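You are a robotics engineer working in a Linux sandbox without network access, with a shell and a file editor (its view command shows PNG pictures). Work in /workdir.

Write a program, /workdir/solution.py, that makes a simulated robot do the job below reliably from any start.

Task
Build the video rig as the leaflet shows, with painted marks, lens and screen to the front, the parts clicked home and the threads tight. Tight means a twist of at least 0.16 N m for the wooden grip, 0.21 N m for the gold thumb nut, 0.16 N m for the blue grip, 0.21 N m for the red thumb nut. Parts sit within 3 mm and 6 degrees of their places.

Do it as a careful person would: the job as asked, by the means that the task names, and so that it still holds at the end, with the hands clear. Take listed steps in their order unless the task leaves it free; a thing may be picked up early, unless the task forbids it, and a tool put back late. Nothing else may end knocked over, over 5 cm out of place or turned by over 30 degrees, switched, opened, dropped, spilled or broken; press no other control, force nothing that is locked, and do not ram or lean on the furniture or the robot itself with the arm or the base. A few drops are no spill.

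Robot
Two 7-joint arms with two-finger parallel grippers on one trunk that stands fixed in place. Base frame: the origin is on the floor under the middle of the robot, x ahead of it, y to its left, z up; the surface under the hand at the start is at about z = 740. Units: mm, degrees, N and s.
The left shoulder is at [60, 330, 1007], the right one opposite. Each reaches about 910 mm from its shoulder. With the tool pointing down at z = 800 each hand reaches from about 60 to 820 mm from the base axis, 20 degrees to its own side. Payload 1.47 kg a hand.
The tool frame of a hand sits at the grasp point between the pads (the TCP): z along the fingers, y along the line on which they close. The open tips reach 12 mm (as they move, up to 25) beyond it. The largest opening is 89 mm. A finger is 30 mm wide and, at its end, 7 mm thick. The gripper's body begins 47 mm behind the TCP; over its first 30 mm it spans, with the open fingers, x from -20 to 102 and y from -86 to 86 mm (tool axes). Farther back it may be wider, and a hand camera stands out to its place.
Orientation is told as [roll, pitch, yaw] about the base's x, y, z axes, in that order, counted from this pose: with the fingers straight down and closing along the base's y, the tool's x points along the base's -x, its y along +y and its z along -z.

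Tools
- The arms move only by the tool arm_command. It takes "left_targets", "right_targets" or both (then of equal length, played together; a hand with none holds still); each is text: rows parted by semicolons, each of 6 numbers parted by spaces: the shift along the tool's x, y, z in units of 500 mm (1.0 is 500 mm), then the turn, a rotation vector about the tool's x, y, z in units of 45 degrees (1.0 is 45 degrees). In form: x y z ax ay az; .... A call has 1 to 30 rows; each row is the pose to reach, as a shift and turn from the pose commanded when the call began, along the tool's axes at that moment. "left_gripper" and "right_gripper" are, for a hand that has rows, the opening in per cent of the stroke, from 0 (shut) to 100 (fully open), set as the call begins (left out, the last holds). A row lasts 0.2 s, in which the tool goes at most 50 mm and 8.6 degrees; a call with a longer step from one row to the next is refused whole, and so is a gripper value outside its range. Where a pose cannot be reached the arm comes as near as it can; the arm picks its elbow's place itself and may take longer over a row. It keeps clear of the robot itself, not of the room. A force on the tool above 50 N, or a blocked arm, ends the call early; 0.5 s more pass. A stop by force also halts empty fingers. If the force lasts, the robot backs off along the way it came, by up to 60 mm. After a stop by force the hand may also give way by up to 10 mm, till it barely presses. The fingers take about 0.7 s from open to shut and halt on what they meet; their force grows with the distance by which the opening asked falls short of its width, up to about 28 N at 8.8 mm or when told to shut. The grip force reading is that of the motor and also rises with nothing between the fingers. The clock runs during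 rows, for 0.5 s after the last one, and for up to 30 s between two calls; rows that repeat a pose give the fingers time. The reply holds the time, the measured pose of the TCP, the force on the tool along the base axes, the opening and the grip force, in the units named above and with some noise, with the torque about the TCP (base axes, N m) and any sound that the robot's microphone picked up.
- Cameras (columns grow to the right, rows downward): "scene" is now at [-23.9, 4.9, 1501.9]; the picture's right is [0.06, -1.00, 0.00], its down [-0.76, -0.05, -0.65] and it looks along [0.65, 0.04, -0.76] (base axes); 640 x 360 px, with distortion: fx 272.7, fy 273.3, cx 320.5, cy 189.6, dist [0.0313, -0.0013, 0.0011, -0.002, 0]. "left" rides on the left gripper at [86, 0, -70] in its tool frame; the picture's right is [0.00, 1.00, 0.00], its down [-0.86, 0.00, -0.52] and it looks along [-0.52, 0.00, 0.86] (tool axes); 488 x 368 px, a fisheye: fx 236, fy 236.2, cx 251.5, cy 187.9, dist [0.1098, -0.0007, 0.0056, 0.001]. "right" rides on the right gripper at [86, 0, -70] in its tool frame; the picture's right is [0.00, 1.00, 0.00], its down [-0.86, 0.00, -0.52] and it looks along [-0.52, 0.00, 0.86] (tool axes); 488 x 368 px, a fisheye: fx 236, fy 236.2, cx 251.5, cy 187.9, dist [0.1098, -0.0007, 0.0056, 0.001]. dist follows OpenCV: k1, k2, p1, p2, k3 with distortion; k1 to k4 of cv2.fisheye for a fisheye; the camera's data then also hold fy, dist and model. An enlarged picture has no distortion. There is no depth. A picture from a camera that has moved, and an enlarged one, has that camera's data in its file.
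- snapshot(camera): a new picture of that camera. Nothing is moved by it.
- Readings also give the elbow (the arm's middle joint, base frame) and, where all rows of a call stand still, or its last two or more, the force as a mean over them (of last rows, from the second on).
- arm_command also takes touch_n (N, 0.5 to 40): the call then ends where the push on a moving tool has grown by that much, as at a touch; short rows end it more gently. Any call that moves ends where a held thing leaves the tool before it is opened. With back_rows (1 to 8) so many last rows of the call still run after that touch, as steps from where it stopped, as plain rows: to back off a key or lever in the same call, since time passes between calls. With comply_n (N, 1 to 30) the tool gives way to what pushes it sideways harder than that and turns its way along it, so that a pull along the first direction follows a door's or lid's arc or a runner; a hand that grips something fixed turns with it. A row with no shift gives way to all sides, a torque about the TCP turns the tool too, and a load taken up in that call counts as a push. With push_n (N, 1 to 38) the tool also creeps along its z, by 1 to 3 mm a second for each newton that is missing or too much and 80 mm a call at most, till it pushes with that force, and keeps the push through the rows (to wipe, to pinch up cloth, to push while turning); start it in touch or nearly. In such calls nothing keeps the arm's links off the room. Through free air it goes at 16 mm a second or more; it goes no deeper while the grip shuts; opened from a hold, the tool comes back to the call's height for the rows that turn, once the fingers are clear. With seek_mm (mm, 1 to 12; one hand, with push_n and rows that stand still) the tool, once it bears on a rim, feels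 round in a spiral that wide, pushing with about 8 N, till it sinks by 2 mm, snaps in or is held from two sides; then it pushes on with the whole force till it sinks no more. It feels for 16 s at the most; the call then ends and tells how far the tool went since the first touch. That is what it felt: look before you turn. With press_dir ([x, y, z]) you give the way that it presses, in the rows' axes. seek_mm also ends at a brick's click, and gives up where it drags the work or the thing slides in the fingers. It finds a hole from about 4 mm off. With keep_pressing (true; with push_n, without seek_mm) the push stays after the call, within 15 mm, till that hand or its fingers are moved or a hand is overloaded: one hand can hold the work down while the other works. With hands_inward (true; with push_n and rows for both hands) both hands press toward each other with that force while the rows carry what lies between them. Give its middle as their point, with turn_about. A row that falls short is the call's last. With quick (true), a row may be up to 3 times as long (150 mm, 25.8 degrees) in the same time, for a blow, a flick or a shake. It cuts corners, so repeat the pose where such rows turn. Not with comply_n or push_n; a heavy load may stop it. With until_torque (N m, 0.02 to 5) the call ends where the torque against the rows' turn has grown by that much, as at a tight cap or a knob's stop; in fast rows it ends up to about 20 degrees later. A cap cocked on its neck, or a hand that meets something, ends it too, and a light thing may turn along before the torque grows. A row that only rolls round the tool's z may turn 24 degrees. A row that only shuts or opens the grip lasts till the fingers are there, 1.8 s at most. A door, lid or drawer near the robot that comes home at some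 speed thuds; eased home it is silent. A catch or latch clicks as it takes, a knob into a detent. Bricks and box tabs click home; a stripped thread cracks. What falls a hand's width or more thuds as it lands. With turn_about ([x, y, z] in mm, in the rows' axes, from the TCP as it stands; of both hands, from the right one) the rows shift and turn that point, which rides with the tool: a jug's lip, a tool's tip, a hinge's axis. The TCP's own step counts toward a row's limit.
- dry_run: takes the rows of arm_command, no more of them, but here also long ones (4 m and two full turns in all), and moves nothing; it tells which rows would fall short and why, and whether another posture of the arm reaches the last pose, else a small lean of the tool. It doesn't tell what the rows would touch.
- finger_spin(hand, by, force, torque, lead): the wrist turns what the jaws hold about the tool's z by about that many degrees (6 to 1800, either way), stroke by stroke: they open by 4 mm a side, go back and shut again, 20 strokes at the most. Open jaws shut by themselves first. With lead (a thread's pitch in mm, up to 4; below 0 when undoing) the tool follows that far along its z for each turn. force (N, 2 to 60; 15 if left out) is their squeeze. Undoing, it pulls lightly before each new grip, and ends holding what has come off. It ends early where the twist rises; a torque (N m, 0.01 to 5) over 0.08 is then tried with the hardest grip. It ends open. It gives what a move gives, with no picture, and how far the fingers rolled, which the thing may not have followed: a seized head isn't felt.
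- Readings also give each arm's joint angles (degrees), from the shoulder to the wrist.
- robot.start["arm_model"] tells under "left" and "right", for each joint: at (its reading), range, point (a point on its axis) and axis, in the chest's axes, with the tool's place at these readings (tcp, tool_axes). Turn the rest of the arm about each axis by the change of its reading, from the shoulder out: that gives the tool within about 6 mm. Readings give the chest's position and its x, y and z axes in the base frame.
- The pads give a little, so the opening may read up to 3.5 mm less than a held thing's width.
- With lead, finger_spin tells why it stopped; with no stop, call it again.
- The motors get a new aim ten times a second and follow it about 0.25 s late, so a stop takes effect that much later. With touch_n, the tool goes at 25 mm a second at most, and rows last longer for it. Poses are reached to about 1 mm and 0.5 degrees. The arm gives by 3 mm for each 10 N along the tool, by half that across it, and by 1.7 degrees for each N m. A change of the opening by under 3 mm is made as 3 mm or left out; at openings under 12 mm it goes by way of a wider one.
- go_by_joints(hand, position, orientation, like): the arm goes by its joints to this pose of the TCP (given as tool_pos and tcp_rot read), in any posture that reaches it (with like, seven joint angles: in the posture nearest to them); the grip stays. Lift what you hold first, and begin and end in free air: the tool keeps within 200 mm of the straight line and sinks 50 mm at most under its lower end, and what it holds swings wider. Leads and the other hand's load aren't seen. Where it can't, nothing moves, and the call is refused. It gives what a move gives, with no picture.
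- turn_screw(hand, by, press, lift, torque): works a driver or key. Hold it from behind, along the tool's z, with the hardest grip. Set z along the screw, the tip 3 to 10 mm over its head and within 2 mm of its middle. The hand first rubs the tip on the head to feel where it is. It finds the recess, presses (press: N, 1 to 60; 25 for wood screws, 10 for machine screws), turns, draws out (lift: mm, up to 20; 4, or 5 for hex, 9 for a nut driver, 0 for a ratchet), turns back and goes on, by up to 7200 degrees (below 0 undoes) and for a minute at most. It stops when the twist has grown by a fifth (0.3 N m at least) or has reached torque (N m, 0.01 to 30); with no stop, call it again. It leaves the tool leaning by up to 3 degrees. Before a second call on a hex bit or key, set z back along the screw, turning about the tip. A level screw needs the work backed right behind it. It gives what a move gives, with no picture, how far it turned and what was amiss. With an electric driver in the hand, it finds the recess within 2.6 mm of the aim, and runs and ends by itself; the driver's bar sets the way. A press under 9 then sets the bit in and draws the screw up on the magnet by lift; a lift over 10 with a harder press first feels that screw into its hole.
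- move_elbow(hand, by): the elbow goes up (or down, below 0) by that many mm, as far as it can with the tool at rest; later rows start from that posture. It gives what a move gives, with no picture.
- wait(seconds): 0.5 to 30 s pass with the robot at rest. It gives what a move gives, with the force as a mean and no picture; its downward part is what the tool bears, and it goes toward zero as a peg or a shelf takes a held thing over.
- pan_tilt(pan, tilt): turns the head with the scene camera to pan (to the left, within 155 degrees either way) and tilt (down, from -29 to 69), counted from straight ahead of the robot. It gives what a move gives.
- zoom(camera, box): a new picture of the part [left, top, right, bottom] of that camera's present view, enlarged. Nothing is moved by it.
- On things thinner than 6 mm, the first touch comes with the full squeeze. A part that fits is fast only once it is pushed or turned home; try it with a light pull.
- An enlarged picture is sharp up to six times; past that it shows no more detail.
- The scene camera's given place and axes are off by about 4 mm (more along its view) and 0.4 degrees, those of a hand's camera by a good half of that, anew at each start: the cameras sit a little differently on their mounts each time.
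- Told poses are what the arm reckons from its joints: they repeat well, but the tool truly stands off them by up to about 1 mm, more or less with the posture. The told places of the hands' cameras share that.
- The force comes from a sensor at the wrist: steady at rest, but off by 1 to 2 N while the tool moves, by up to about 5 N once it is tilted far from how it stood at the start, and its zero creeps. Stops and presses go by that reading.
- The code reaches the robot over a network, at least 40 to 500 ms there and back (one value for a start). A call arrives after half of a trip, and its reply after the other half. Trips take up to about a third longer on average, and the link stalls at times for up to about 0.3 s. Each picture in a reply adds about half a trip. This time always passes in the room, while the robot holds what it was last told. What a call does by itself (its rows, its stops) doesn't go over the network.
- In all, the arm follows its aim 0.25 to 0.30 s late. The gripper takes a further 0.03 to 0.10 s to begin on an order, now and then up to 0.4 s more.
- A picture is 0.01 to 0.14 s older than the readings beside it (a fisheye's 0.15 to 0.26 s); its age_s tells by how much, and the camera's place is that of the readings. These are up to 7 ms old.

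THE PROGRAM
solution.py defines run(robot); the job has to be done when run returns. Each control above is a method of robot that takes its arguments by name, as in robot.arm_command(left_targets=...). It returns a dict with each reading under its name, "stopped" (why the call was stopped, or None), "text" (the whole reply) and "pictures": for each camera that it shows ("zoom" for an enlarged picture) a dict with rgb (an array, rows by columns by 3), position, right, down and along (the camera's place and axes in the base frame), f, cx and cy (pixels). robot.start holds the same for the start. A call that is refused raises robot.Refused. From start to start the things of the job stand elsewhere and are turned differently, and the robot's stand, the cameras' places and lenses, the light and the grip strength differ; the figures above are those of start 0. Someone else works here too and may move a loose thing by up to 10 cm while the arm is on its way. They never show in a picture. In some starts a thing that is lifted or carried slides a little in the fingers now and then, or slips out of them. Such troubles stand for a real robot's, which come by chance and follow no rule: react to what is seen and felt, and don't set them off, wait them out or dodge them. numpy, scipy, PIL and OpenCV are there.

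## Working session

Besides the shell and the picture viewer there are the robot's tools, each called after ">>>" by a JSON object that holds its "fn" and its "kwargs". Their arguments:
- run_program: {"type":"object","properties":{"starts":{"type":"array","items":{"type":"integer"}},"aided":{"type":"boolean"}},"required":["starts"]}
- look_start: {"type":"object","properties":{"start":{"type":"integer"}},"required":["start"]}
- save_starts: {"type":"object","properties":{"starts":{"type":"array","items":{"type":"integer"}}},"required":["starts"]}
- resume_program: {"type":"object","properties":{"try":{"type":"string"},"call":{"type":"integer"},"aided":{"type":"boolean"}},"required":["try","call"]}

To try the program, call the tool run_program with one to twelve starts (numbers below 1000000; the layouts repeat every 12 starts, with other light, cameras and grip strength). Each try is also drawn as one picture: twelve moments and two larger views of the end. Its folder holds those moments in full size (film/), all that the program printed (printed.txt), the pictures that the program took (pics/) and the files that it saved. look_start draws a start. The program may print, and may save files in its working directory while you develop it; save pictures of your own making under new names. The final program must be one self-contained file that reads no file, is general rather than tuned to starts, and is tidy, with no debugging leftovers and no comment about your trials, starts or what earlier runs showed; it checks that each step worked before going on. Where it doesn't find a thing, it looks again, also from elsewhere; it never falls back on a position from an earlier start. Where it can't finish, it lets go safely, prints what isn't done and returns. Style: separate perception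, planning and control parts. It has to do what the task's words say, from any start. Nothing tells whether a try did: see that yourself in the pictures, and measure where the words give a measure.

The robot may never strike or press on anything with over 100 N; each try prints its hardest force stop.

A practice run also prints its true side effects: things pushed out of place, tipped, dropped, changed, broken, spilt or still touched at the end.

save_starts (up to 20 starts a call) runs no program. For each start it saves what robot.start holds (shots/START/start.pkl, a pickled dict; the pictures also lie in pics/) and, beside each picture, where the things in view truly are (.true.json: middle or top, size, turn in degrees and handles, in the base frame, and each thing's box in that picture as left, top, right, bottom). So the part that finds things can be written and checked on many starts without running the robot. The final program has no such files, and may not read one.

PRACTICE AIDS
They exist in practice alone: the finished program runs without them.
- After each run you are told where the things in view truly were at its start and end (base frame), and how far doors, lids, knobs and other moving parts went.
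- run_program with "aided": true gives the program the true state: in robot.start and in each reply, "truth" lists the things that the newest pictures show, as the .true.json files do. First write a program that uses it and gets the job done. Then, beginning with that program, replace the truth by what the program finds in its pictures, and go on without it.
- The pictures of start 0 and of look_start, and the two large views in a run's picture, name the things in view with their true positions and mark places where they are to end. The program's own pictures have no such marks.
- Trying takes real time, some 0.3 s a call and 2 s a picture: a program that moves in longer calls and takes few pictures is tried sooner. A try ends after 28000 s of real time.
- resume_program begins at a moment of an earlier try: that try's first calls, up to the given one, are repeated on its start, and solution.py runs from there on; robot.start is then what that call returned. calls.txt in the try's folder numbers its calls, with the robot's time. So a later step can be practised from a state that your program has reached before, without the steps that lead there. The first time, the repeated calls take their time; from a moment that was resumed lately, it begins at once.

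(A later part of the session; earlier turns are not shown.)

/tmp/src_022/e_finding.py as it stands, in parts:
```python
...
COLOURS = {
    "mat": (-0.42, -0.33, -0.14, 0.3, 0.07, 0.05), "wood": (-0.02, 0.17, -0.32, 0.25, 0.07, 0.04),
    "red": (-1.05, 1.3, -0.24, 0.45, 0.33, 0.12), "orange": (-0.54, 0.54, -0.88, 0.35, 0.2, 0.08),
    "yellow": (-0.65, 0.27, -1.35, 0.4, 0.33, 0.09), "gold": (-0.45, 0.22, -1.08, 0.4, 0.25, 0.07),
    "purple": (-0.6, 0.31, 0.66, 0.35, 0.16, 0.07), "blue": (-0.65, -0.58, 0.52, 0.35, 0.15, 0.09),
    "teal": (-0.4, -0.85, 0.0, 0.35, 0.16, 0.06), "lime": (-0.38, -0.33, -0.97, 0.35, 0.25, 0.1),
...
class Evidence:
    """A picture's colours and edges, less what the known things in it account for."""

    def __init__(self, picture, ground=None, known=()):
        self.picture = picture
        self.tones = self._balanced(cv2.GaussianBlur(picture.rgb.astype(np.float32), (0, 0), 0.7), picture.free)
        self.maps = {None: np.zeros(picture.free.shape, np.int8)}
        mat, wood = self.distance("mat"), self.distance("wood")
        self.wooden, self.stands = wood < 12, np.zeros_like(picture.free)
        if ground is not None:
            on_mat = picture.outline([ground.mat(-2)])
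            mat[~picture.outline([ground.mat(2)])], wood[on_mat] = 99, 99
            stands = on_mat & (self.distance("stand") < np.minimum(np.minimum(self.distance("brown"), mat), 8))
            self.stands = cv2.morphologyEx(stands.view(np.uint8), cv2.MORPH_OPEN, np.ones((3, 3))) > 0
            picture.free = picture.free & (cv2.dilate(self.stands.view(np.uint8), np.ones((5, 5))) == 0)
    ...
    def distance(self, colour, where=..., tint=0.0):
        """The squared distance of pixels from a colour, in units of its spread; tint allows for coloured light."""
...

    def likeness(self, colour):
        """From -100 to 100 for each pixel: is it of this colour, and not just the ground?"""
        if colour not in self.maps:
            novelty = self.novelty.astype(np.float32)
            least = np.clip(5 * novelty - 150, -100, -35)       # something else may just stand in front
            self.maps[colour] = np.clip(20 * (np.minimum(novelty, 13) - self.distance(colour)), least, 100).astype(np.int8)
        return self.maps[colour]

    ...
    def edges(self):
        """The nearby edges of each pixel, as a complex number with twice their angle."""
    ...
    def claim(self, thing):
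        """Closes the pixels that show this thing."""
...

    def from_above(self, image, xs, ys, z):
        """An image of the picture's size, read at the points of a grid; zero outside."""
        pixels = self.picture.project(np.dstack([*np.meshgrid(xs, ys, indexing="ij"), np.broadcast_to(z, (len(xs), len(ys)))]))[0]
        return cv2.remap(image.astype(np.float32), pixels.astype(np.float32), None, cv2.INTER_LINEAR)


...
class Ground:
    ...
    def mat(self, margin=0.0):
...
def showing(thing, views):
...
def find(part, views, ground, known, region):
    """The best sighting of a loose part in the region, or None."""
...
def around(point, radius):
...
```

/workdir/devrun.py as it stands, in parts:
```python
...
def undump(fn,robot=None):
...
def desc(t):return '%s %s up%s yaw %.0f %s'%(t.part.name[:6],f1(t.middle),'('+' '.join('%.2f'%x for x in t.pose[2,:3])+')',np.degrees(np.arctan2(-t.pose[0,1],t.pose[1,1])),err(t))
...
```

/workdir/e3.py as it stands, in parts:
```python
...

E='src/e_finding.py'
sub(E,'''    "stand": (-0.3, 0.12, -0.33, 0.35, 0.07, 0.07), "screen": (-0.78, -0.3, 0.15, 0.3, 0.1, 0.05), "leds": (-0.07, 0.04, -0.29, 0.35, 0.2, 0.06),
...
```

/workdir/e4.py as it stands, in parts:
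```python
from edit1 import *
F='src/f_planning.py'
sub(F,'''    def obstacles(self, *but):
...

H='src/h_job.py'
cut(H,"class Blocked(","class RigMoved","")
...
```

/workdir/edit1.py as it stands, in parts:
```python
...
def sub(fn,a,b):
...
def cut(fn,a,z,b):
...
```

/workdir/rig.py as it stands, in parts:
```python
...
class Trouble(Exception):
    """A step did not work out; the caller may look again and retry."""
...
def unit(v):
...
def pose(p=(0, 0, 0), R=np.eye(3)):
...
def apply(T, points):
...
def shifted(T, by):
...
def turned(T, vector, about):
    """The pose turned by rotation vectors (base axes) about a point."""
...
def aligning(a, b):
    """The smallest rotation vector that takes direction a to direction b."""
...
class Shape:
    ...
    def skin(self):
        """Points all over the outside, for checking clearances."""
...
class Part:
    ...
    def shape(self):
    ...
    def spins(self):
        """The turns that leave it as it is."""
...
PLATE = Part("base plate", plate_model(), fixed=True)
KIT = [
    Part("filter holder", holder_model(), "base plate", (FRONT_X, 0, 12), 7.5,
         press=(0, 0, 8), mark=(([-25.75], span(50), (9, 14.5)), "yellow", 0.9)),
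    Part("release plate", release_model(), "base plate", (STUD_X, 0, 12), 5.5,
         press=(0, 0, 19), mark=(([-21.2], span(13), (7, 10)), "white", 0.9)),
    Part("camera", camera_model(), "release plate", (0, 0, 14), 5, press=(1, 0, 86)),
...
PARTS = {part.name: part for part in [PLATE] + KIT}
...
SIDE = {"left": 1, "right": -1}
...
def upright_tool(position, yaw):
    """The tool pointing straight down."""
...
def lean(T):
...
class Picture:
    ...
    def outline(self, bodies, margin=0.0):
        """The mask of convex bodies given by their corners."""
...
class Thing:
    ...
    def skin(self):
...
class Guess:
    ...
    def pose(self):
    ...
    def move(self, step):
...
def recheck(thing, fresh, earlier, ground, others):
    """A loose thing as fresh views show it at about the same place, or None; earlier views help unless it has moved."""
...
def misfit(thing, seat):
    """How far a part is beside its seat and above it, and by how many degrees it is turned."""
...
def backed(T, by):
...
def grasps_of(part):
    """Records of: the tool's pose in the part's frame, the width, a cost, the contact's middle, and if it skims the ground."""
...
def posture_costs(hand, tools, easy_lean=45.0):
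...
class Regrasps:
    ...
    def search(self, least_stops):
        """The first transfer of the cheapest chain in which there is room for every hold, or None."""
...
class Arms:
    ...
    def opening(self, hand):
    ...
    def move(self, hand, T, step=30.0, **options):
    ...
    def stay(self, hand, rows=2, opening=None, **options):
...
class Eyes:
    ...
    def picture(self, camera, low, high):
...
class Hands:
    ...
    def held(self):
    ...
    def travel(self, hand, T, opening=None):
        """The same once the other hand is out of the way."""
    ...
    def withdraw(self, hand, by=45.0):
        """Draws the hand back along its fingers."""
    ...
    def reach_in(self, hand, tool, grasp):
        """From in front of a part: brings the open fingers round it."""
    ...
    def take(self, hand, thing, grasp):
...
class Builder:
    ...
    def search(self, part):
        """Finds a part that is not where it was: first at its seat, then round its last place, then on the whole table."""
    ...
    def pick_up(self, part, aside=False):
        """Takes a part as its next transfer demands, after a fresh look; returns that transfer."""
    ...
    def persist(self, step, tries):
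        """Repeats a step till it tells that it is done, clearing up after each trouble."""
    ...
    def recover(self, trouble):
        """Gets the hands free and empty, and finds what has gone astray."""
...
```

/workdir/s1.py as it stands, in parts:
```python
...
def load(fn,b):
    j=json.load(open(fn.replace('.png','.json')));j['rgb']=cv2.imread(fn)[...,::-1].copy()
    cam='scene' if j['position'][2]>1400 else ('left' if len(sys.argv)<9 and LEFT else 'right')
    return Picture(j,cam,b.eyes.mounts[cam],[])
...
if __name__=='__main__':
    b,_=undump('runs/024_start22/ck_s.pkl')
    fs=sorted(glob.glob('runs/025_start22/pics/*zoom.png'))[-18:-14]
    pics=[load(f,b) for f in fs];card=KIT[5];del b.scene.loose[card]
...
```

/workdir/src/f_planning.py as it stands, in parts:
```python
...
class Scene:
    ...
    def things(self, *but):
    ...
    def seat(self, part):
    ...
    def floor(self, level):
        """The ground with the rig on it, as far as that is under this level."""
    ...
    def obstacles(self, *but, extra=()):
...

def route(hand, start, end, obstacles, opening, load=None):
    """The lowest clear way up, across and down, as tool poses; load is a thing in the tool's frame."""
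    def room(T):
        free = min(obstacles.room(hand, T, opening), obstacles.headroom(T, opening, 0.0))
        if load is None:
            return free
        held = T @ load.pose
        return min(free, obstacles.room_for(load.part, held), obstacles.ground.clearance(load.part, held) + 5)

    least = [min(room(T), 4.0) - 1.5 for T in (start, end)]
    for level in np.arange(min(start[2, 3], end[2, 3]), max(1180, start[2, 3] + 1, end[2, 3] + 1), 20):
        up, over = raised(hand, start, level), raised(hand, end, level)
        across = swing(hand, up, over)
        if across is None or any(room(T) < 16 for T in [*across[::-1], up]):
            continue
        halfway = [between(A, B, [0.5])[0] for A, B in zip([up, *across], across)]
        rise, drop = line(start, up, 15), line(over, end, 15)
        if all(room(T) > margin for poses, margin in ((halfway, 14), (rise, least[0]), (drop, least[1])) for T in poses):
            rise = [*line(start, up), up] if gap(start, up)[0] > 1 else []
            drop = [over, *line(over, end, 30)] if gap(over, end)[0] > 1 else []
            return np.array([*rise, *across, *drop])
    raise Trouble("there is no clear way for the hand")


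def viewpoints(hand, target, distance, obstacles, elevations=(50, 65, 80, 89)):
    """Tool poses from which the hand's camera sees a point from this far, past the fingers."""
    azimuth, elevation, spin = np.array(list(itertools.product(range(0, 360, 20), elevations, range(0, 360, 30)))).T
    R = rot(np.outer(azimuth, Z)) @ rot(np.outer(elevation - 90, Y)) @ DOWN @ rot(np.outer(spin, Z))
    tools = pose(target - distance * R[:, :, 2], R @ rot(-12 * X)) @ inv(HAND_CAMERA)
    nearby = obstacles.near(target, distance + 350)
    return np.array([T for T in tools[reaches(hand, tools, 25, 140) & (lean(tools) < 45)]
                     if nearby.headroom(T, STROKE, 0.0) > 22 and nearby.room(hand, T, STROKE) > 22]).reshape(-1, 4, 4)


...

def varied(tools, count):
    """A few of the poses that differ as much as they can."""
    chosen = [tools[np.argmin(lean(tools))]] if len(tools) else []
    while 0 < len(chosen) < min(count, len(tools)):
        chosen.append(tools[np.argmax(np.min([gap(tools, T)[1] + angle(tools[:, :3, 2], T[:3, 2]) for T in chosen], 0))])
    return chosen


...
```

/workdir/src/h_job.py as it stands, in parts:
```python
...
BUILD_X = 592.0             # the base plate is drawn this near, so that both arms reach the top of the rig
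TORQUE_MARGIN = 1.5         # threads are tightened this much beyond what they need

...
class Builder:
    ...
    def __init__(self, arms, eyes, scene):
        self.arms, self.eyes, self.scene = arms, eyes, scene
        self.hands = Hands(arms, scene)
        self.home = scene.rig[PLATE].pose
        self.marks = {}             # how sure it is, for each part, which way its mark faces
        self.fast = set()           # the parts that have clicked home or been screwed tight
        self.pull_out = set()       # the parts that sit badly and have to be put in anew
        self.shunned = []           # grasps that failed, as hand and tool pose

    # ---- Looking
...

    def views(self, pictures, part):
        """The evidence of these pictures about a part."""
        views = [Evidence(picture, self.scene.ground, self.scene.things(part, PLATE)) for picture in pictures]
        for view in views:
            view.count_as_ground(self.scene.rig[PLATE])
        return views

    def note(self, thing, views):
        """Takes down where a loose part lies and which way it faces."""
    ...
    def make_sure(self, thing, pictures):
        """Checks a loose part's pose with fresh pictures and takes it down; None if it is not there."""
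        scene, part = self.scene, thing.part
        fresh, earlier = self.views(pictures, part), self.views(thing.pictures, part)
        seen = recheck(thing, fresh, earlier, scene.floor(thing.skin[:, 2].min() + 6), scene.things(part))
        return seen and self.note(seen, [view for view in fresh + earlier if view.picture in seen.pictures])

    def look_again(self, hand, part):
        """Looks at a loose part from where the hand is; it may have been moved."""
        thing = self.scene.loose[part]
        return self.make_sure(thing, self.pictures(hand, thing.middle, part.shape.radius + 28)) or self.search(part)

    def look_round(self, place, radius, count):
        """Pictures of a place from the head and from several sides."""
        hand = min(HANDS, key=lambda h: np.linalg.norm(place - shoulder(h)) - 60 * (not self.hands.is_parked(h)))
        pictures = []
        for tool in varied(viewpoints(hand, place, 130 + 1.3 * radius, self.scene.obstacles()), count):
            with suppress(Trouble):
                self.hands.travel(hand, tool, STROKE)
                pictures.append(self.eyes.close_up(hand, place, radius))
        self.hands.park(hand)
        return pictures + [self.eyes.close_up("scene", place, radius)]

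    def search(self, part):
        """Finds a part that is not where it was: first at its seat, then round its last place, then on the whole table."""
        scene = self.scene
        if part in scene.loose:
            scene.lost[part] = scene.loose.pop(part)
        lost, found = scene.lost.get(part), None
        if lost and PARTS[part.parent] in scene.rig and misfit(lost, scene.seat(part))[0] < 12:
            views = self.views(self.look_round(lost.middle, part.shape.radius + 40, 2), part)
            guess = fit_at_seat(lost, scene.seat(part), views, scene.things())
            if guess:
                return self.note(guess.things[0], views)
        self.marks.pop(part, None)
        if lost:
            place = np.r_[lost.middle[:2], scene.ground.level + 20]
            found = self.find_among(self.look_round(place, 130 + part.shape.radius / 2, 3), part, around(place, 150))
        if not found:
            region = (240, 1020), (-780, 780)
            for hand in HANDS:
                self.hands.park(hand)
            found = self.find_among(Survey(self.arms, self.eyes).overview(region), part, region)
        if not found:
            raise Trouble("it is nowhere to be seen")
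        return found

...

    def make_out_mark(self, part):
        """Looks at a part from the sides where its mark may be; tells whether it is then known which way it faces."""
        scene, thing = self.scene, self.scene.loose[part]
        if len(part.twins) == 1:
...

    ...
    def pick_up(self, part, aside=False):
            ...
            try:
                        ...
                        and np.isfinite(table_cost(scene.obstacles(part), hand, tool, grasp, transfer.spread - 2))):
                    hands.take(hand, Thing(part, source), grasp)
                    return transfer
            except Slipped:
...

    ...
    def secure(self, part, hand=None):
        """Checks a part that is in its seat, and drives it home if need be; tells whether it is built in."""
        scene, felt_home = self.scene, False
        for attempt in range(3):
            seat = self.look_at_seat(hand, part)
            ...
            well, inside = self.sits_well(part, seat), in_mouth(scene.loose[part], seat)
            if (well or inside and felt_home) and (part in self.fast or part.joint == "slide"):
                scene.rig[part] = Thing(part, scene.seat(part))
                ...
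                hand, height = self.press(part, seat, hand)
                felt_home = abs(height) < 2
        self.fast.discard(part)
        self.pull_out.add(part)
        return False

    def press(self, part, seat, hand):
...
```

```bash
cd /workdir && cat > /tmp/e.py <<'E'
from edit1 import *
f='src/f_planning.py'
sub(f,'''def route(hand, start, end, obstacles, opening, load=None):
    """The lowest clear way up, across and down, as tool poses; load is a thing in the tool's frame."""''','''def arch(hand, start, end, obstacles, opening, load):
    """The lowest clear way up, across and down, as tool poses, or None; load is a thing in the tool's frame."""''')
sub(f,'''            return np.array([*rise, *across, *drop])
    raise Trouble("there is no clear way for the hand")
''','''            return np.array([*rise, *across, *drop])
    return None


def route(hand, start, end, obstacles, opening, load=None):
    """The same, if need be by way of a pose high in front of the robot."""
    aloft = upright_tool((500, 170 * SIDE[hand], 1100), 180 - 20 * SIDE[hand])
    for stops in [start, end], [start, aloft, end]:
        legs = [arch(hand, A, B, obstacles, opening, load) for A, B in zip(stops, stops[1:])]
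        if all(leg is not None for leg in legs):
            return np.vstack(legs)
    raise Trouble("there is no clear way for the hand")
''')
sub(f,'''def varied(tools, count):
    """A few of the poses that differ as much as they can."""
    chosen = [tools[np.argmin(lean(tools))]] if len(tools) else []''','''def varied(tools, count, bias=0.0):
    """A few of the poses that differ as much as they can; the first is the most upright one, given a bias for each."""
    chosen = [tools[np.argmin(lean(tools) + bias)]] if len(tools) else []''')
f='src/e_finding.py'
sub(f,'''    """A picture's colours and edges, less what the known things in it account for."""

    def __init__(self, picture, ground=None, known=()):
        self.picture = picture
''','''    """A picture's colours and edges, less what the known things in it account for.
    With lenience, colours may be off by that share of their saturation, as in light that the table reflects."""

    def __init__(self, picture, ground=None, known=(), lenience=0.0):
        self.picture, self.lenience = picture, lenience
''')
sub(f,'''            self.maps[colour] = np.clip(20 * (np.minimum(novelty, 13) - self.distance(colour)), least, 100).astype(np.int8)
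''','''            distance = self.distance(colour, tint=self.lenience * np.hypot(*COLOURS[colour][1:3]))
            self.maps[colour] = np.clip(20 * (np.minimum(novelty, 13) - distance), least, 100).astype(np.int8)
''')
sub(f,'''    def from_above(self, image''','''    def keep_to_table(self, ground):
        """Closes the pixels that look past the table's edges."""
        top = cv2.morphologyEx(self.wooden.view(np.uint8), cv2.MORPH_OPEN, np.ones((9, 9))) | self.picture.outline([ground.mat()])
        if top.any():
            top = cv2.fillConvexPoly(top, cv2.convexHull(cv2.findNonZero(top)), 1)
        self.open &= top > 0

    def from_above(self, image''')
f='src/h_job.py'
sub(f,'''TORQUE_MARGIN = 1.5 ''','''LENIENCE = 0.33             # for a second try, when a part's colours have not been recognised
TORQUE_MARGIN = 1.5 ''')
sub(f,'''        self.shunned = []           # grasps that failed, as hand and tool pose
''','''        self.not_at_seat = set()    # the lost parts that have been looked for at their seats
        self.shunned = []           # grasps that failed, as hand and tool pose
        self.random = np.random.default_rng(0)
''')
sub(f,'''    def views(self, pictures, part):''','''    def views(self, pictures, part, lenience=0.0):''')
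sub(f,'self.scene.things(part, PLATE)) for picture','self.scene.things(part, PLATE), lenience) for picture')
cut(f,'''        fresh, earlier = self.views(pictures, part), self''','''    def look_again(''','''        for lenience in (0.0, LENIENCE):
            fresh, earlier = self.views(pictures, part, lenience), self.views(thing.pictures, part, lenience)
            seen = recheck(thing, fresh, earlier, scene.floor(thing.skin[:, 2].min() + 6), scene.things(part))
            if seen:
                return self.note(seen, [view for view in fresh + earlier if view.picture in seen.pictures])
        return None

''')
sub(f,'''        pictures = []
        for tool in varied(viewpoints(hand, place, 130 + 1.3 * radius, self.scene.obstacles()), count):
''','''        pictures, tools = [], viewpoints(hand, place, 130 + 1.3 * radius, self.scene.obstacles())
        for tool in varied(tools, count, self.random.uniform(0, 20, len(tools))):
''')
sub(f,'''        if lost and PARTS[part.parent] in scene.rig and misfit(lost, scene.seat(part))[0] < 12:
''','''        if lost and part not in self.not_at_seat and PARTS[part.parent] in scene.rig and misfit(lost, scene.seat(part))[0] < 12:
            self.not_at_seat.add(part)
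''')
sub(f,'''        if not found:
            raise Trouble("it is nowhere to be seen")''','''        if not found:
            self.not_at_seat.discard(part)
            raise Trouble("it is nowhere to be seen")''')
cut(f,'''        scene = self.scene
        views = self.views(pictures, part)
        sightings = [find''','''    def make_out_mark''','''        scene, refuted = self.scene, []
        for lenience in (0.0, LENIENCE, LENIENCE):
            views = self.views(pictures, part, lenience)
            for view in views:
                view.keep_to_table(scene.ground)
                for thing in refuted:
                    view.claim(thing)
            sightings = [find(part, views, scene.floor(level), scene.things(), region) for level in (0, np.inf)]
            for sighting in sorted(filter(None, sightings), key=lambda s: -s.merit):
                thing = sighting.thing
                if all(np.linalg.norm(thing.middle - other.middle) > 10 for other in refuted):
                    thing.pictures = tuple(view.picture for view in showing(thing, views))
                    seen = self.make_sure(thing, self.look_round(thing.middle, part.shape.radius + 28, 2))
                    if seen:
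                        return seen
                    refuted.append(thing)
        return None

''')
sub(f,'''                    hands.take(hand, Thing(part, source), grasp)
''','''                    self.not_at_seat.discard(part)
                    hands.take(hand, Thing(part, source), grasp)
''')
sub(f,'''        scene, felt_home = self.scene, False
''','''        scene, felt_home, put_there = self.scene, False, hand is not None
''')
sub(f,'''            if (well or inside and felt_home) and (part in self.fast or part.joint == "slide"):''','''            if (well or inside and felt_home) and (part in self.fast or part.joint == "slide" and (put_there or felt_home)):''')
sub(f,'''                felt_home = abs(height) < 2
''','''                felt_home = abs(height) < 2
                if height < -4.5:
                    scene.lost[part] = scene.loose.pop(part)
                    raise Trouble("it is not in its seat")
''')
E
PYTHONPATH=. python3 /tmp/e.py && python3 build.py && cat > s2.py <<'E'
from s1 import *
import s1
b,_=undump('runs/024_start22/ck_s.pkl')
fs=sorted(glob.glob('runs/025_start22/pics/*zoom.png'))[-18:-14]
pics=[load(f,b) for f in fs];card=KIT[5];del b.scene.loose[card]
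for le in (0,LENIENCE):
    views=b.views(pics,card,le)
    for v in views:v.keep_to_table(b.scene.ground)
    s=find(card,views,b.scene.floor(0),b.scene.things(),around((470,315),150));print(le,s and (desc(s.thing),s.quality,s.merit))
b,_=undump('runs/024_start20/ck_17.pkl');dif=KIT[17];b.scene.loose.pop(dif)
fs=sorted(glob.glob('runs/024_start20/pics/*zoom.png'),key=lambda f:int(f.split('/')[-1].split('_')[0]))
js=[json.load(open(f.replace('.png','.json'))) for f in fs]
idx=[i for i,j in enumerate(js) if abs(j['position'][2]-1180)<2 and abs(j['position'][0]-520)<2 and j['position'][1]>385]
print([fs[i][-13:] for i in idx[::2]])
i=[i for i in idx if int(fs[i].split('/')[-1].split('_')[0])>1600][0]
pics=[]
for k in range(i-6,i+8):
    s1.LEFT=k<i+4;pics.append(load(fs[k],b))
for le in (0,LENIENCE):
    views=b.views(pics,dif,le)
    for v in views:v.keep_to_table(b.scene.ground)
    for lv in (0,np.inf):
        s=find(dif,views,b.scene.floor(lv),b.scene.things(),((240, 1020), (-780, 780)));print(le,s and (desc(s.thing),s.quality,s.merit))
for k,v in enumerate(views):cv2.imwrite('/tmp/w/m%02d.png'%k,np.where(v.open[...,None],v.picture.rgb,v.picture.rgb//2+np.uint8([100,0,100]))[...,::-1])
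E
python3 s2.py && python3 tl.py 0.42 5 /tmp/w/m*.png
```

```text
3252 lines
0 None
0.33 ('memory (470.2 313.3 753.1) up(-0.00 1.00 0.00) yaw -168 ', np.float64(0.7065247735985343), np.float64(685.6198060742049))
['/549_zoom.png', '1503_zoom.png', '1616_zoom.png', '1689_zoom.png', '1753_zoom.png', '1827_zoom.png', '1891_zoom.png', '1966_zoom.png', '2040_zoom.png', '2113_zoom.png', '2183_zoom.png', '2254_zoom.png', '2325_zoom.png', '2395_zoom.png', '2466_zoom.png', '2536_zoom.png', '2607_zoom.png', '2677_zoom.png', '2748_zoom.png', '2818_zoom.png', '2889_zoom.png', '2959_zoom.png', '3029_zoom.png', '3100_zoom.png', '3170_zoom.png', '3264_zoom.png']
0 ('diffus (783.6 -346.0 775.8) up(-0.01 0.00 1.00) yaw 180 ', np.float64(0.9449744477676445), np.float64(632.727416653673))
0 ('diffus (783.6 -346.0 775.8) up(-0.01 0.00 1.00) yaw 180 ', np.float64(0.9449744477676445), np.float64(632.727416653673))
0.33 ('diffus (783.6 -346.0 775.8) up(-0.01 0.00 1.00) yaw 180 ', np.float64(0.9448328004077096), np.float64(633.3719998649033))
0.33 ('diffus (783.6 -346.0 775.8) up(-0.01 0.00 1.00) yaw 180 ', np.float64(0.9448328004077096), np.float64(633.3719998649033))
```

View /workdir/v/a.jpg

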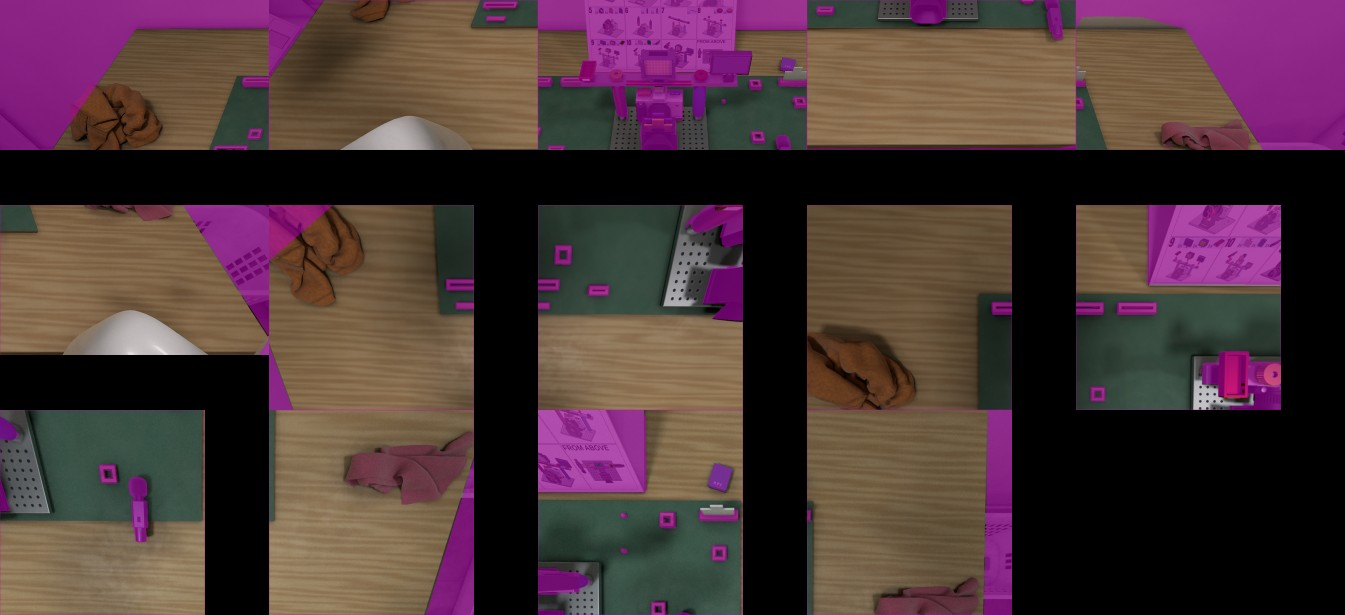

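```bash
cd /workdir && python3 - <<'E'
s=open('dev.cfg').read()
s=s.replace("T=pose((spot[0],spot[1],800),rot(-25*Y)@rot(180*Z)@DOWN)","T=pose((440,270,795),rot(180*Z)@DOWN@rot(48*X))")
s=s.replace("log('EXP not flat');b.persist(partial(b.move_aside,card),3);continue","log('EXP not flat');h=b.pick_up(card,True).hand;H.travel(h,T);A.stay(h,2,30);b.scene.lost[card]=H.held();H.grip=None;b.search(card);continue")
open('dev.cfg','w').write(s)
E
```

```text
(no output)
```

>>> {"fn": "run_program", "kwargs": {"starts": [20,22], "aided": true}}

```text
start 20: the program ran to its end; ended at 630 s after 323 calls; force stops 0; side effects: none; picture: runs/026_start20/film.png
truly, at the start (base frame, mm): rig base plate middle [695.0, 30.0, 760.0], turned -90.0 degrees; yellow filter middle [780.0, 380.0, 794.0], turned -90.0 degrees; purple filter middle [780.0, 270.0, 794.0], turned -90.0 degrees; lens hood middle [600.0, 404.0, 788.0], turned -114.0 degrees; top bar middle [472.0, 66.0, 758.0], turned -70.0 degrees; white diffuser middle [780.0, -345.0, 779.0], turned -90.0 degrees; release plate middle [600.0, 200.0, 758.0], turned -90.0 degrees; white camera middle [715.0, 252.0, 791.0], turned -90.0 degrees; orange battery middle [486.0, 425.0, 753.0], turned 106.0 degrees; memory card middle [540.0, 280.0, 764.0], turned -90.0 degrees; bubble level middle [426.0, 352.0, 751.0], turned 108.0 degrees; filter holder middle [677.0, 451.0, 772.0], turned -81.0 degrees; wooden grip middle [710.0, -191.0, 763.0], turned -101.0 degrees; gold thumb nut middle [646.0, -399.0, 749.0], turned 126.0 degrees; blue grip middle [767.0, -160.0, 763.0], turned -123.0 degrees; red thumb nut middle [549.0, -337.0, 755.0], turned 77.0 degrees
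truly, at the end (base frame, mm): rig base plate middle [695.0, 30.0, 760.0], turned -90.0 degrees; yellow filter middle [780.0, 380.0, 794.0], turned -90.0 degrees; purple filter middle [780.0, 270.0, 794.0], turned -90.0 degrees; lens hood middle [600.0, 404.0, 788.0], turned -114.0 degrees; top bar middle [472.0, 66.0, 758.0], turned -70.0 degrees; white diffuser middle [780.0, -345.0, 779.0], turned -90.0 degrees; release plate middle [600.0, 200.0, 758.0], turned -90.0 degrees; white camera middle [715.0, 252.0, 791.0], turned -90.0 degrees; orange battery middle [485.0, 425.0, 753.0], turned 106.0 degrees; memory card middle [483.0, 254.0, 741.0], turned 0.0 degrees; bubble level middle [426.0, 352.0, 751.0], turned 108.0 degrees; filter holder middle [677.0, 451.0, 772.0], turned -81.0 degrees; wooden grip middle [710.0, -191.0, 763.0], turned -101.0 degrees; gold thumb nut middle [646.0, -399.0, 749.0], turned 126.0 degrees; blue grip middle [767.0, -160.0, 763.0], turned -123.0 degrees; red thumb nut middle [549.0, -337.0, 755.0], turned 77.0 degrees
0 10 1 miss; 5 10 1 move; 12 10 1 move; 25 10 1 move; built 0 calls 323 real 527  troubles 5

start 22: the program ran to its end; ended at 466 s after 279 calls; force stops 1, the hardest at 50 N; side effects: none; picture: runs/026_start22/film.png
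truly, at the start (base frame, mm): rig base plate middle [695.0, 30.0, 760.0], turned -90.0 degrees; yellow filter middle [780.0, 380.0, 794.0], turned -90.0 degrees; purple filter middle [780.0, 270.0, 794.0], turned -90.0 degrees; lens hood middle [607.0, 419.0, 788.0], turned -91.0 degrees; top bar middle [426.0, 115.0, 751.0], turned 103.0 degrees; white diffuser middle [780.0, -345.0, 779.0], turned -90.0 degrees; release plate middle [600.0, 200.0, 758.0], turned -90.0 degrees; white camera middle [670.0, 255.0, 791.0], turned -90.0 degrees; orange battery middle [582.0, 302.0, 755.0], turned -104.0 degrees; memory card middle [540.0, 280.0, 764.0], turned -90.0 degrees; bubble level middle [370.0, 382.0, 751.0], turned 39.0 degrees; filter holder middle [715.0, 425.0, 774.0], turned 120.0 degrees; wooden grip middle [780.0, -140.0, 821.0], turned -90.0 degrees; gold thumb nut middle [635.0, -135.0, 755.0], turned -90.0 degrees; blue grip middle [705.0, -140.0, 821.0], turned -90.0 degrees; red thumb nut middle [589.0, -162.0, 755.0], turned -159.0 degrees
truly, at the end (base frame, mm): rig base plate middle [695.0, 30.0, 760.0], turned -90.0 degrees; yellow filter middle [780.0, 380.0, 794.0], turned -90.0 degrees; purple filter middle [780.0, 270.0, 794.0], turned -90.0 degrees; lens hood middle [607.0, 419.0, 788.0], turned -91.0 degrees; top bar middle [426.0, 115.0, 751.0], turned 103.0 degrees; white diffuser middle [780.0, -345.0, 779.0], turned -90.0 degrees; release plate middle [600.0, 200.0, 758.0], turned -90.0 degrees; white camera middle [670.0, 255.0, 791.0], turned -90.0 degrees; orange battery middle [582.0, 302.0, 755.0], turned -104.0 degrees; memory card middle [475.0, 283.0, 741.0], turned -180.0 degrees; bubble level middle [370.0, 382.0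, 751.0], turned 39.0 degrees; filter holder middle [715.0, 425.0, 774.0], turned 120.0 degrees; wooden grip middle [780.0, -140.0, 821.0], turned -90.0 degrees; gold thumb nut middle [635.0, -135.0, 755.0], turned -90.0 degrees; blue grip middle [705.0, -140.0, 821.0], turned -90.0 degrees; red thumb nut middle [589.0, -162.0, 755.0], turned -159.0 degrees
0 10 1 miss; 5 10 1 move; 12 10 1 move; 12 10 2 lift; 12 10 2 lift; 12 10 2 lift; built 0 calls 279 real 412  troubles 0
```

```bash
cd /workdir && grep -E "EXP|TROUBLE" runs/026_start20/log.txt | cut -c1-100| uniq -f1 -c; grep -E "EXP|TROUBLE" runs/026_start22/log.txt | cut -c1-100 | uniq -f1 -c; grep -B9 -A1 "EXP 12 10 1" runs/026_start22/log.txt | cut -c1-170;  grep -B7 -A1 "EXP 25 10" runs/026_start22/log.txt | cut -c1-170; grep -m1 -B3 -A3 "50 N\|force" runs/026_start22/log.txt | cut -c1-200
```

```text
      1 104 EXP 0 10 1 miss w 13.6 z 765.2 0.0 2.6
      1 119 EXP 5 10 1 move w 24.0 z 765.0 -0.1 0.5
      1 137 EXP 12 10 1 move w 24.0 z 765.1 -0.2 0.4
      1 155 EXP 25 10 1 move w 24.0 z 765.4 -0.9 0.2
      1 159 EXP not flat
      1 177 TROUBLE in go : it slipped out of the fingers
      1 177 EXP trouble it slipped out of the fingers
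      1 202 EXP not flat
      1 211 TROUBLE in take : the fingers did not find it as thick as it is
      1 211 EXP trouble the fingers did not find it as thick as it is
      1 212 EXP not flat
      1 225 TROUBLE in take : the fingers did not find it as thick as it is
      1 225 EXP trouble the fingers did not find it as thick as it is
      1 226 EXP not flat
      1 245 TROUBLE in take : the fingers did not find it as thick as it is
      1 245 EXP trouble the fingers did not find it as thick as it is
      1 246 EXP not flat
      1 252 TROUBLE in plan_transfer : no grasp is free
      1 252 EXP trouble no grasp is free
      9 259 EXP trouble the fingers met something on their way in
      1 103 EXP 0 10 1 miss w 11.9 z 765.1 0.0 2.7
      1 118 EXP 5 10 1 move w 24.0 z 765.0 -0.2 0.5
      1 133 EXP 12 10 1 move w 24.0 z 764.9 -0.4 0.7
      2 147 EXP trouble the fingers met something on their way in
      1 166 EXP 12 10 2 lift w 31.3 z 764.4 -0.6 1.1
      5 177 EXP trouble the fingers met something on their way in
      1 221 EXP 12 10 2 lift w 31.3 z 764.4 -0.4 1.0
      5 232 EXP trouble the fingers met something on their way in
      1 275 EXP 12 10 2 lift w 31.3 z 764.4 0.3 1.1
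126  recheck memory (462.0 291.0 742.5) up(-1.00 -0.00 0.00) yaw -68 err(-0.0 -1.0 1.5) moved(0.3) v4/2
126  facing (1.0 -1.0) 2
127    l r1  (461.4 293.4 805.4) (0.1 -0.1 112.4) F (0.3 0.2 0.2)  w 34.8 stops so far: 1, the hardest at 50 N
128    l r7 touch_n=4 (461.1 292.2 772.4) (0.1 -0.1 112.4) F (-0.1 0.2 0.2)  w 34.8 stops so far: 1, the hardest at 50 N
129    l r11 touch_n=2 (461.1 292.9 764.9) (0.1 0.0 112.4) F (0.2 0.4 0.0)  w 34.8 stops so far: 1, the hardest at 50 N touch10
130    l r4 push_n=12 (462.4 292.8 764.5) (0.0 0.1 112.6) F (-1.4 1.9 9.0) T0.01 0.08 -0.02 w 34.8 stops so far: 1, the hardest at 50 N
131    l r1 gripper=15.5 (461.6 292.2 765.6) (-0.1 0.2 112.6) F (-4.2 0.7 12.3)  w 24.0 stops so far: 1, the hardest at 50 N
132    l r4  (460.9 291.9 788.7) (0.0 0.1 112.5) F (-0.1 0.4 -0.1)  w 24.0 stops so far: 1, the hardest at 50 N
133    l r17  (461.3 291.9 842.5) (-33.0 13.1 108.6) F (-0.5 2.5 0.3)  w 13.5 stops so far: 1, the hardest at 50 N stopped in row 7 (left hand): the held thing left the t
133 EXP 12 10 1 move w 24.0 z 764.9 -0.4 0.7
134    l r1 gripper=39.1 (461.6 292.0 842.5) (-33.0 13.0 108.6) F (-0.6 2.2 0.1)  w 34.8 stops so far: 1, the hardest at 50 N
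100    l r1  (438.1 285.7 805.3) (-0.2 0.0 90.1) F (-0.2 0.2 0.0)  w 34.8
101    l r7 touch_n=4 (438.4 284.4 772.8) (-0.1 0.0 89.7) F (0.0 0.1 0.0)  w 34.3
102    l r11 touch_n=2 (438.9 285.0 765.1) (0.3 0.1 89.7) F (-0.5 0.2 0.6)  w 34.3 touch10
103    l r1 gripper=15.5 (439.8 285.2 767.8) (0.1 0.0 89.6) F (0.5 0.2 0.5)  w 11.9 stops so far: 1, the hardest at 50 N stopped in row 1 (left hand): the force on the tool passed its limit at 50 N (t
103 EXP 0 10 1 miss w 11.9 z 765.1 0.0 2.7
104    l r1 gripper=39.1 (439.7 285.2 766.7) (0.1 0.0 89.7) F (-0.1 0.3 -0.1)  w 35.1 stops so far: 1, the hardest at 50 N
105    l r5  (440.1 285.8 827.2) (0.1 0.0 89.7) F (0.1 0.1 -0.1)  w 35.1 stops so far: 1, the hardest at 50 N
```

```bash
cd /workdir && cat > dev.cfg <<'E'
cks=()
def script(b,G):
    globals().update({k:v for k,v in G.items() if k not in('script',)})
    card=KIT[5];A=b.arms;H=b.hands
    T=pose((410,270,790),rot(180*Z)@DOWN@rot(48*X))
    h=b.pick_up(card,True).hand
    H.travel(h,T);A.stay(h,2,30);b.scene.lost[card]=H.held();H.grip=None
    b.search(card)
    V=[(8,10,0),(8,2,0),(8,0.6,0),(20,2,0),(8,2,4),(8,0,0),(8,2,-20)]
    for n in range(21):
        pre,sq,tilt=V[n%7]
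        try:
            th=b.scene.loose[card]
            gs=[(posture_costs(h,th.pose@s@g.pose)+abs(g.centre[2]-15)/9,i,j) for i,g in enumerate(grasps_of(card)) for j,s in enumerate(card.spins) if g.skim and abs(g.pose[1,1])>.9]
            _,i,j=min(gs);g=grasps_of(card)[i]
            tool=th.pose@card.spins[j]@g.pose;tool=turned(tool,aligning(tool[:3,2],-Z),apply(tool,25*Z))
            if tilt:
                tool=turned(tool,abs(tilt)*tool[:3,1],apply(tool,(-15,0,25)));tool=shifted(tool,13*unit(tool[:3,0]*[1,1,0]))
            H.travel(h,backed(tool,60),g.width+11)
            H.reach_in(h,tool,g);z0=A.tool(h)[2,3]
            if pre:A.stay(h,4,push_n=pre)
            A.stay(h,1,g.width-sq);F=A.readings[h+'_grasp_force']
            w=A.opening(h);res=-1;here=A.tool(h)
            if w>g.width-2.5:
                A.move(h,shifted(here,7*Z),7);res=0
                for k in range(8):
                    st=A.move(h,shifted(here,(7+3*(k%2==0))*Z),0.4)
                    if st or A.opening(h)<w-0.5:break
                    res+=2.5
                A.move(h,pose(np.r_[here[:2,3],z0+1.5],here[:3,:3]),7,touch_n=3)
            tr=St.truth.get('memory card')
            log('EXP',pre,sq,tilt,'held',res,'w %.1f F %.1f'%(w,F))
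            A.stay(h,1,g.width+11);H.withdraw(h,60);b.look_again(h,card)
        except Trouble as e:
            log('EXP trouble',e);b.recover(e)
            if card not in b.scene.loose:b.search(card)
E
```

```text
(no output)
```

>>> {"fn": "run_program", "kwargs": {"starts": [20,22]}}

```text
start 20: the program ran to its end; ended at 920 s after 488 calls; force stops 2, the hardest at 50 N; side effects: none; picture: runs/027_start20/film.png
truly, at the start (base frame, mm): rig base plate middle [695.0, 30.0, 760.0], turned -90.0 degrees; yellow filter middle [780.0, 380.0, 794.0], turned -90.0 degrees; purple filter middle [780.0, 270.0, 794.0], turned -90.0 degrees; lens hood middle [600.0, 404.0, 788.0], turned -114.0 degrees; top bar middle [472.0, 66.0, 758.0], turned -70.0 degrees; white diffuser middle [780.0, -345.0, 779.0], turned -90.0 degrees; release plate middle [600.0, 200.0, 758.0], turned -90.0 degrees; white camera middle [715.0, 252.0, 791.0], turned -90.0 degrees; orange battery middle [486.0, 425.0, 753.0], turned 106.0 degrees; memory card middle [540.0, 280.0, 764.0], turned -90.0 degrees; bubble level middle [426.0, 352.0, 751.0], turned 108.0 degrees; filter holder middle [677.0, 451.0, 772.0], turned -81.0 degrees; wooden grip middle [710.0, -191.0, 763.0], turned -101.0 degrees; gold thumb nut middle [646.0, -399.0, 749.0], turned 126.0 degrees; blue grip middle [767.0, -160.0, 763.0], turned -123.0 degrees; red thumb nut middle [549.0, -337.0, 755.0], turned 77.0 degrees
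truly, at the end (base frame, mm): rig base plate middle [695.0, 30.0, 760.0], turned -90.0 degrees; yellow filter middle [780.0, 380.0, 794.0], turned -90.0 degrees; purple filter middle [780.0, 270.0, 794.0], turned -90.0 degrees; lens hood middle [600.0, 404.0, 788.0], turned -114.0 degrees; top bar middle [472.0, 66.0, 758.0], turned -70.0 degrees; white diffuser middle [780.0, -345.0, 779.0], turned -90.0 degrees; release plate middle [600.0, 200.0, 758.0], turned -90.0 degrees; white camera middle [715.0, 252.0, 791.0], turned -90.0 degrees; orange battery middle [486.0, 425.0, 753.0], turned 106.0 degrees; memory card middle [400.0, 285.0, 752.0], turned -6.0 degrees; bubble level middle [426.0, 352.0, 751.0], turned 108.0 degrees; filter holder middle [677.0, 451.0, 772.0], turned -81.0 degrees; wooden grip middle [710.0, -191.0, 763.0], turned -101.0 degrees; gold thumb nut middle [646.0, -399.0, 749.0], turned 126.0 degrees; blue grip middle [767.0, -160.0, 763.0], turned -123.0 degrees; red thumb nut middle [549.0, -337.0, 755.0], turned 77.0 degrees
built 0 calls 488 real 609  troubles 0

start 22: the program ran to its end; ended at 316 s after 201 calls; force stops 0; side effects: none; picture: runs/027_start22/film.png
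truly, at the start (base frame, mm): rig base plate middle [695.0, 30.0, 760.0], turned -90.0 degrees; yellow filter middle [780.0, 380.0, 794.0], turned -90.0 degrees; purple filter middle [780.0, 270.0, 794.0], turned -90.0 degrees; lens hood middle [607.0, 419.0, 788.0], turned -91.0 degrees; top bar middle [426.0, 115.0, 751.0], turned 103.0 degrees; white diffuser middle [780.0, -345.0, 779.0], turned -90.0 degrees; release plate middle [600.0, 200.0, 758.0], turned -90.0 degrees; white camera middle [670.0, 255.0, 791.0], turned -90.0 degrees; orange battery middle [582.0, 302.0, 755.0], turned -104.0 degrees; memory card middle [540.0, 280.0, 764.0], turned -90.0 degrees; bubble level middle [370.0, 382.0, 751.0], turned 39.0 degrees; filter holder middle [715.0, 425.0, 774.0], turned 120.0 degrees; wooden grip middle [780.0, -140.0, 821.0], turned -90.0 degrees; gold thumb nut middle [635.0, -135.0, 755.0], turned -90.0 degrees; blue grip middle [705.0, -140.0, 821.0], turned -90.0 degrees; red thumb nut middle [589.0, -162.0, 755.0], turned -159.0 degrees
truly, at the end (base frame, mm): rig base plate middle [695.0, 30.0, 760.0], turned -90.0 degrees; yellow filter middle [780.0, 380.0, 794.0], turned -90.0 degrees; purple filter middle [780.0, 270.0, 794.0], turned -90.0 degrees; lens hood middle [607.0, 419.0, 788.0], turned -91.0 degrees; top bar middle [427.0, 124.0, 751.0], turned 101.0 degrees; white diffuser middle [780.0, -345.0, 779.0], turned -90.0 degrees; release plate middle [600.0, 200.0, 758.0], turned -90.0 degrees; white camera middle [670.0, 255.0, 791.0], turned -90.0 degrees; orange battery middle [582.0, 302.0, 755.0], turned -104.0 degrees; memory card middle [391.0, 312.0, 741.0], turned -80.0 degrees; bubble level middle [370.0, 382.0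, 751.0], turned 39.0 degrees; filter holder middle [715.0, 425.0, 774.0], turned 120.0 degrees; wooden grip middle [780.0, -140.0, 821.0], turned -90.0 degrees; gold thumb nut middle [635.0, -135.0, 755.0], turned -90.0 degrees; blue grip middle [705.0, -140.0, 821.0], turned -90.0 degrees; red thumb nut middle [589.0, -162.0, 755.0], turned -159.0 degrees
built 0 calls 201 real 237  troubles 0
```

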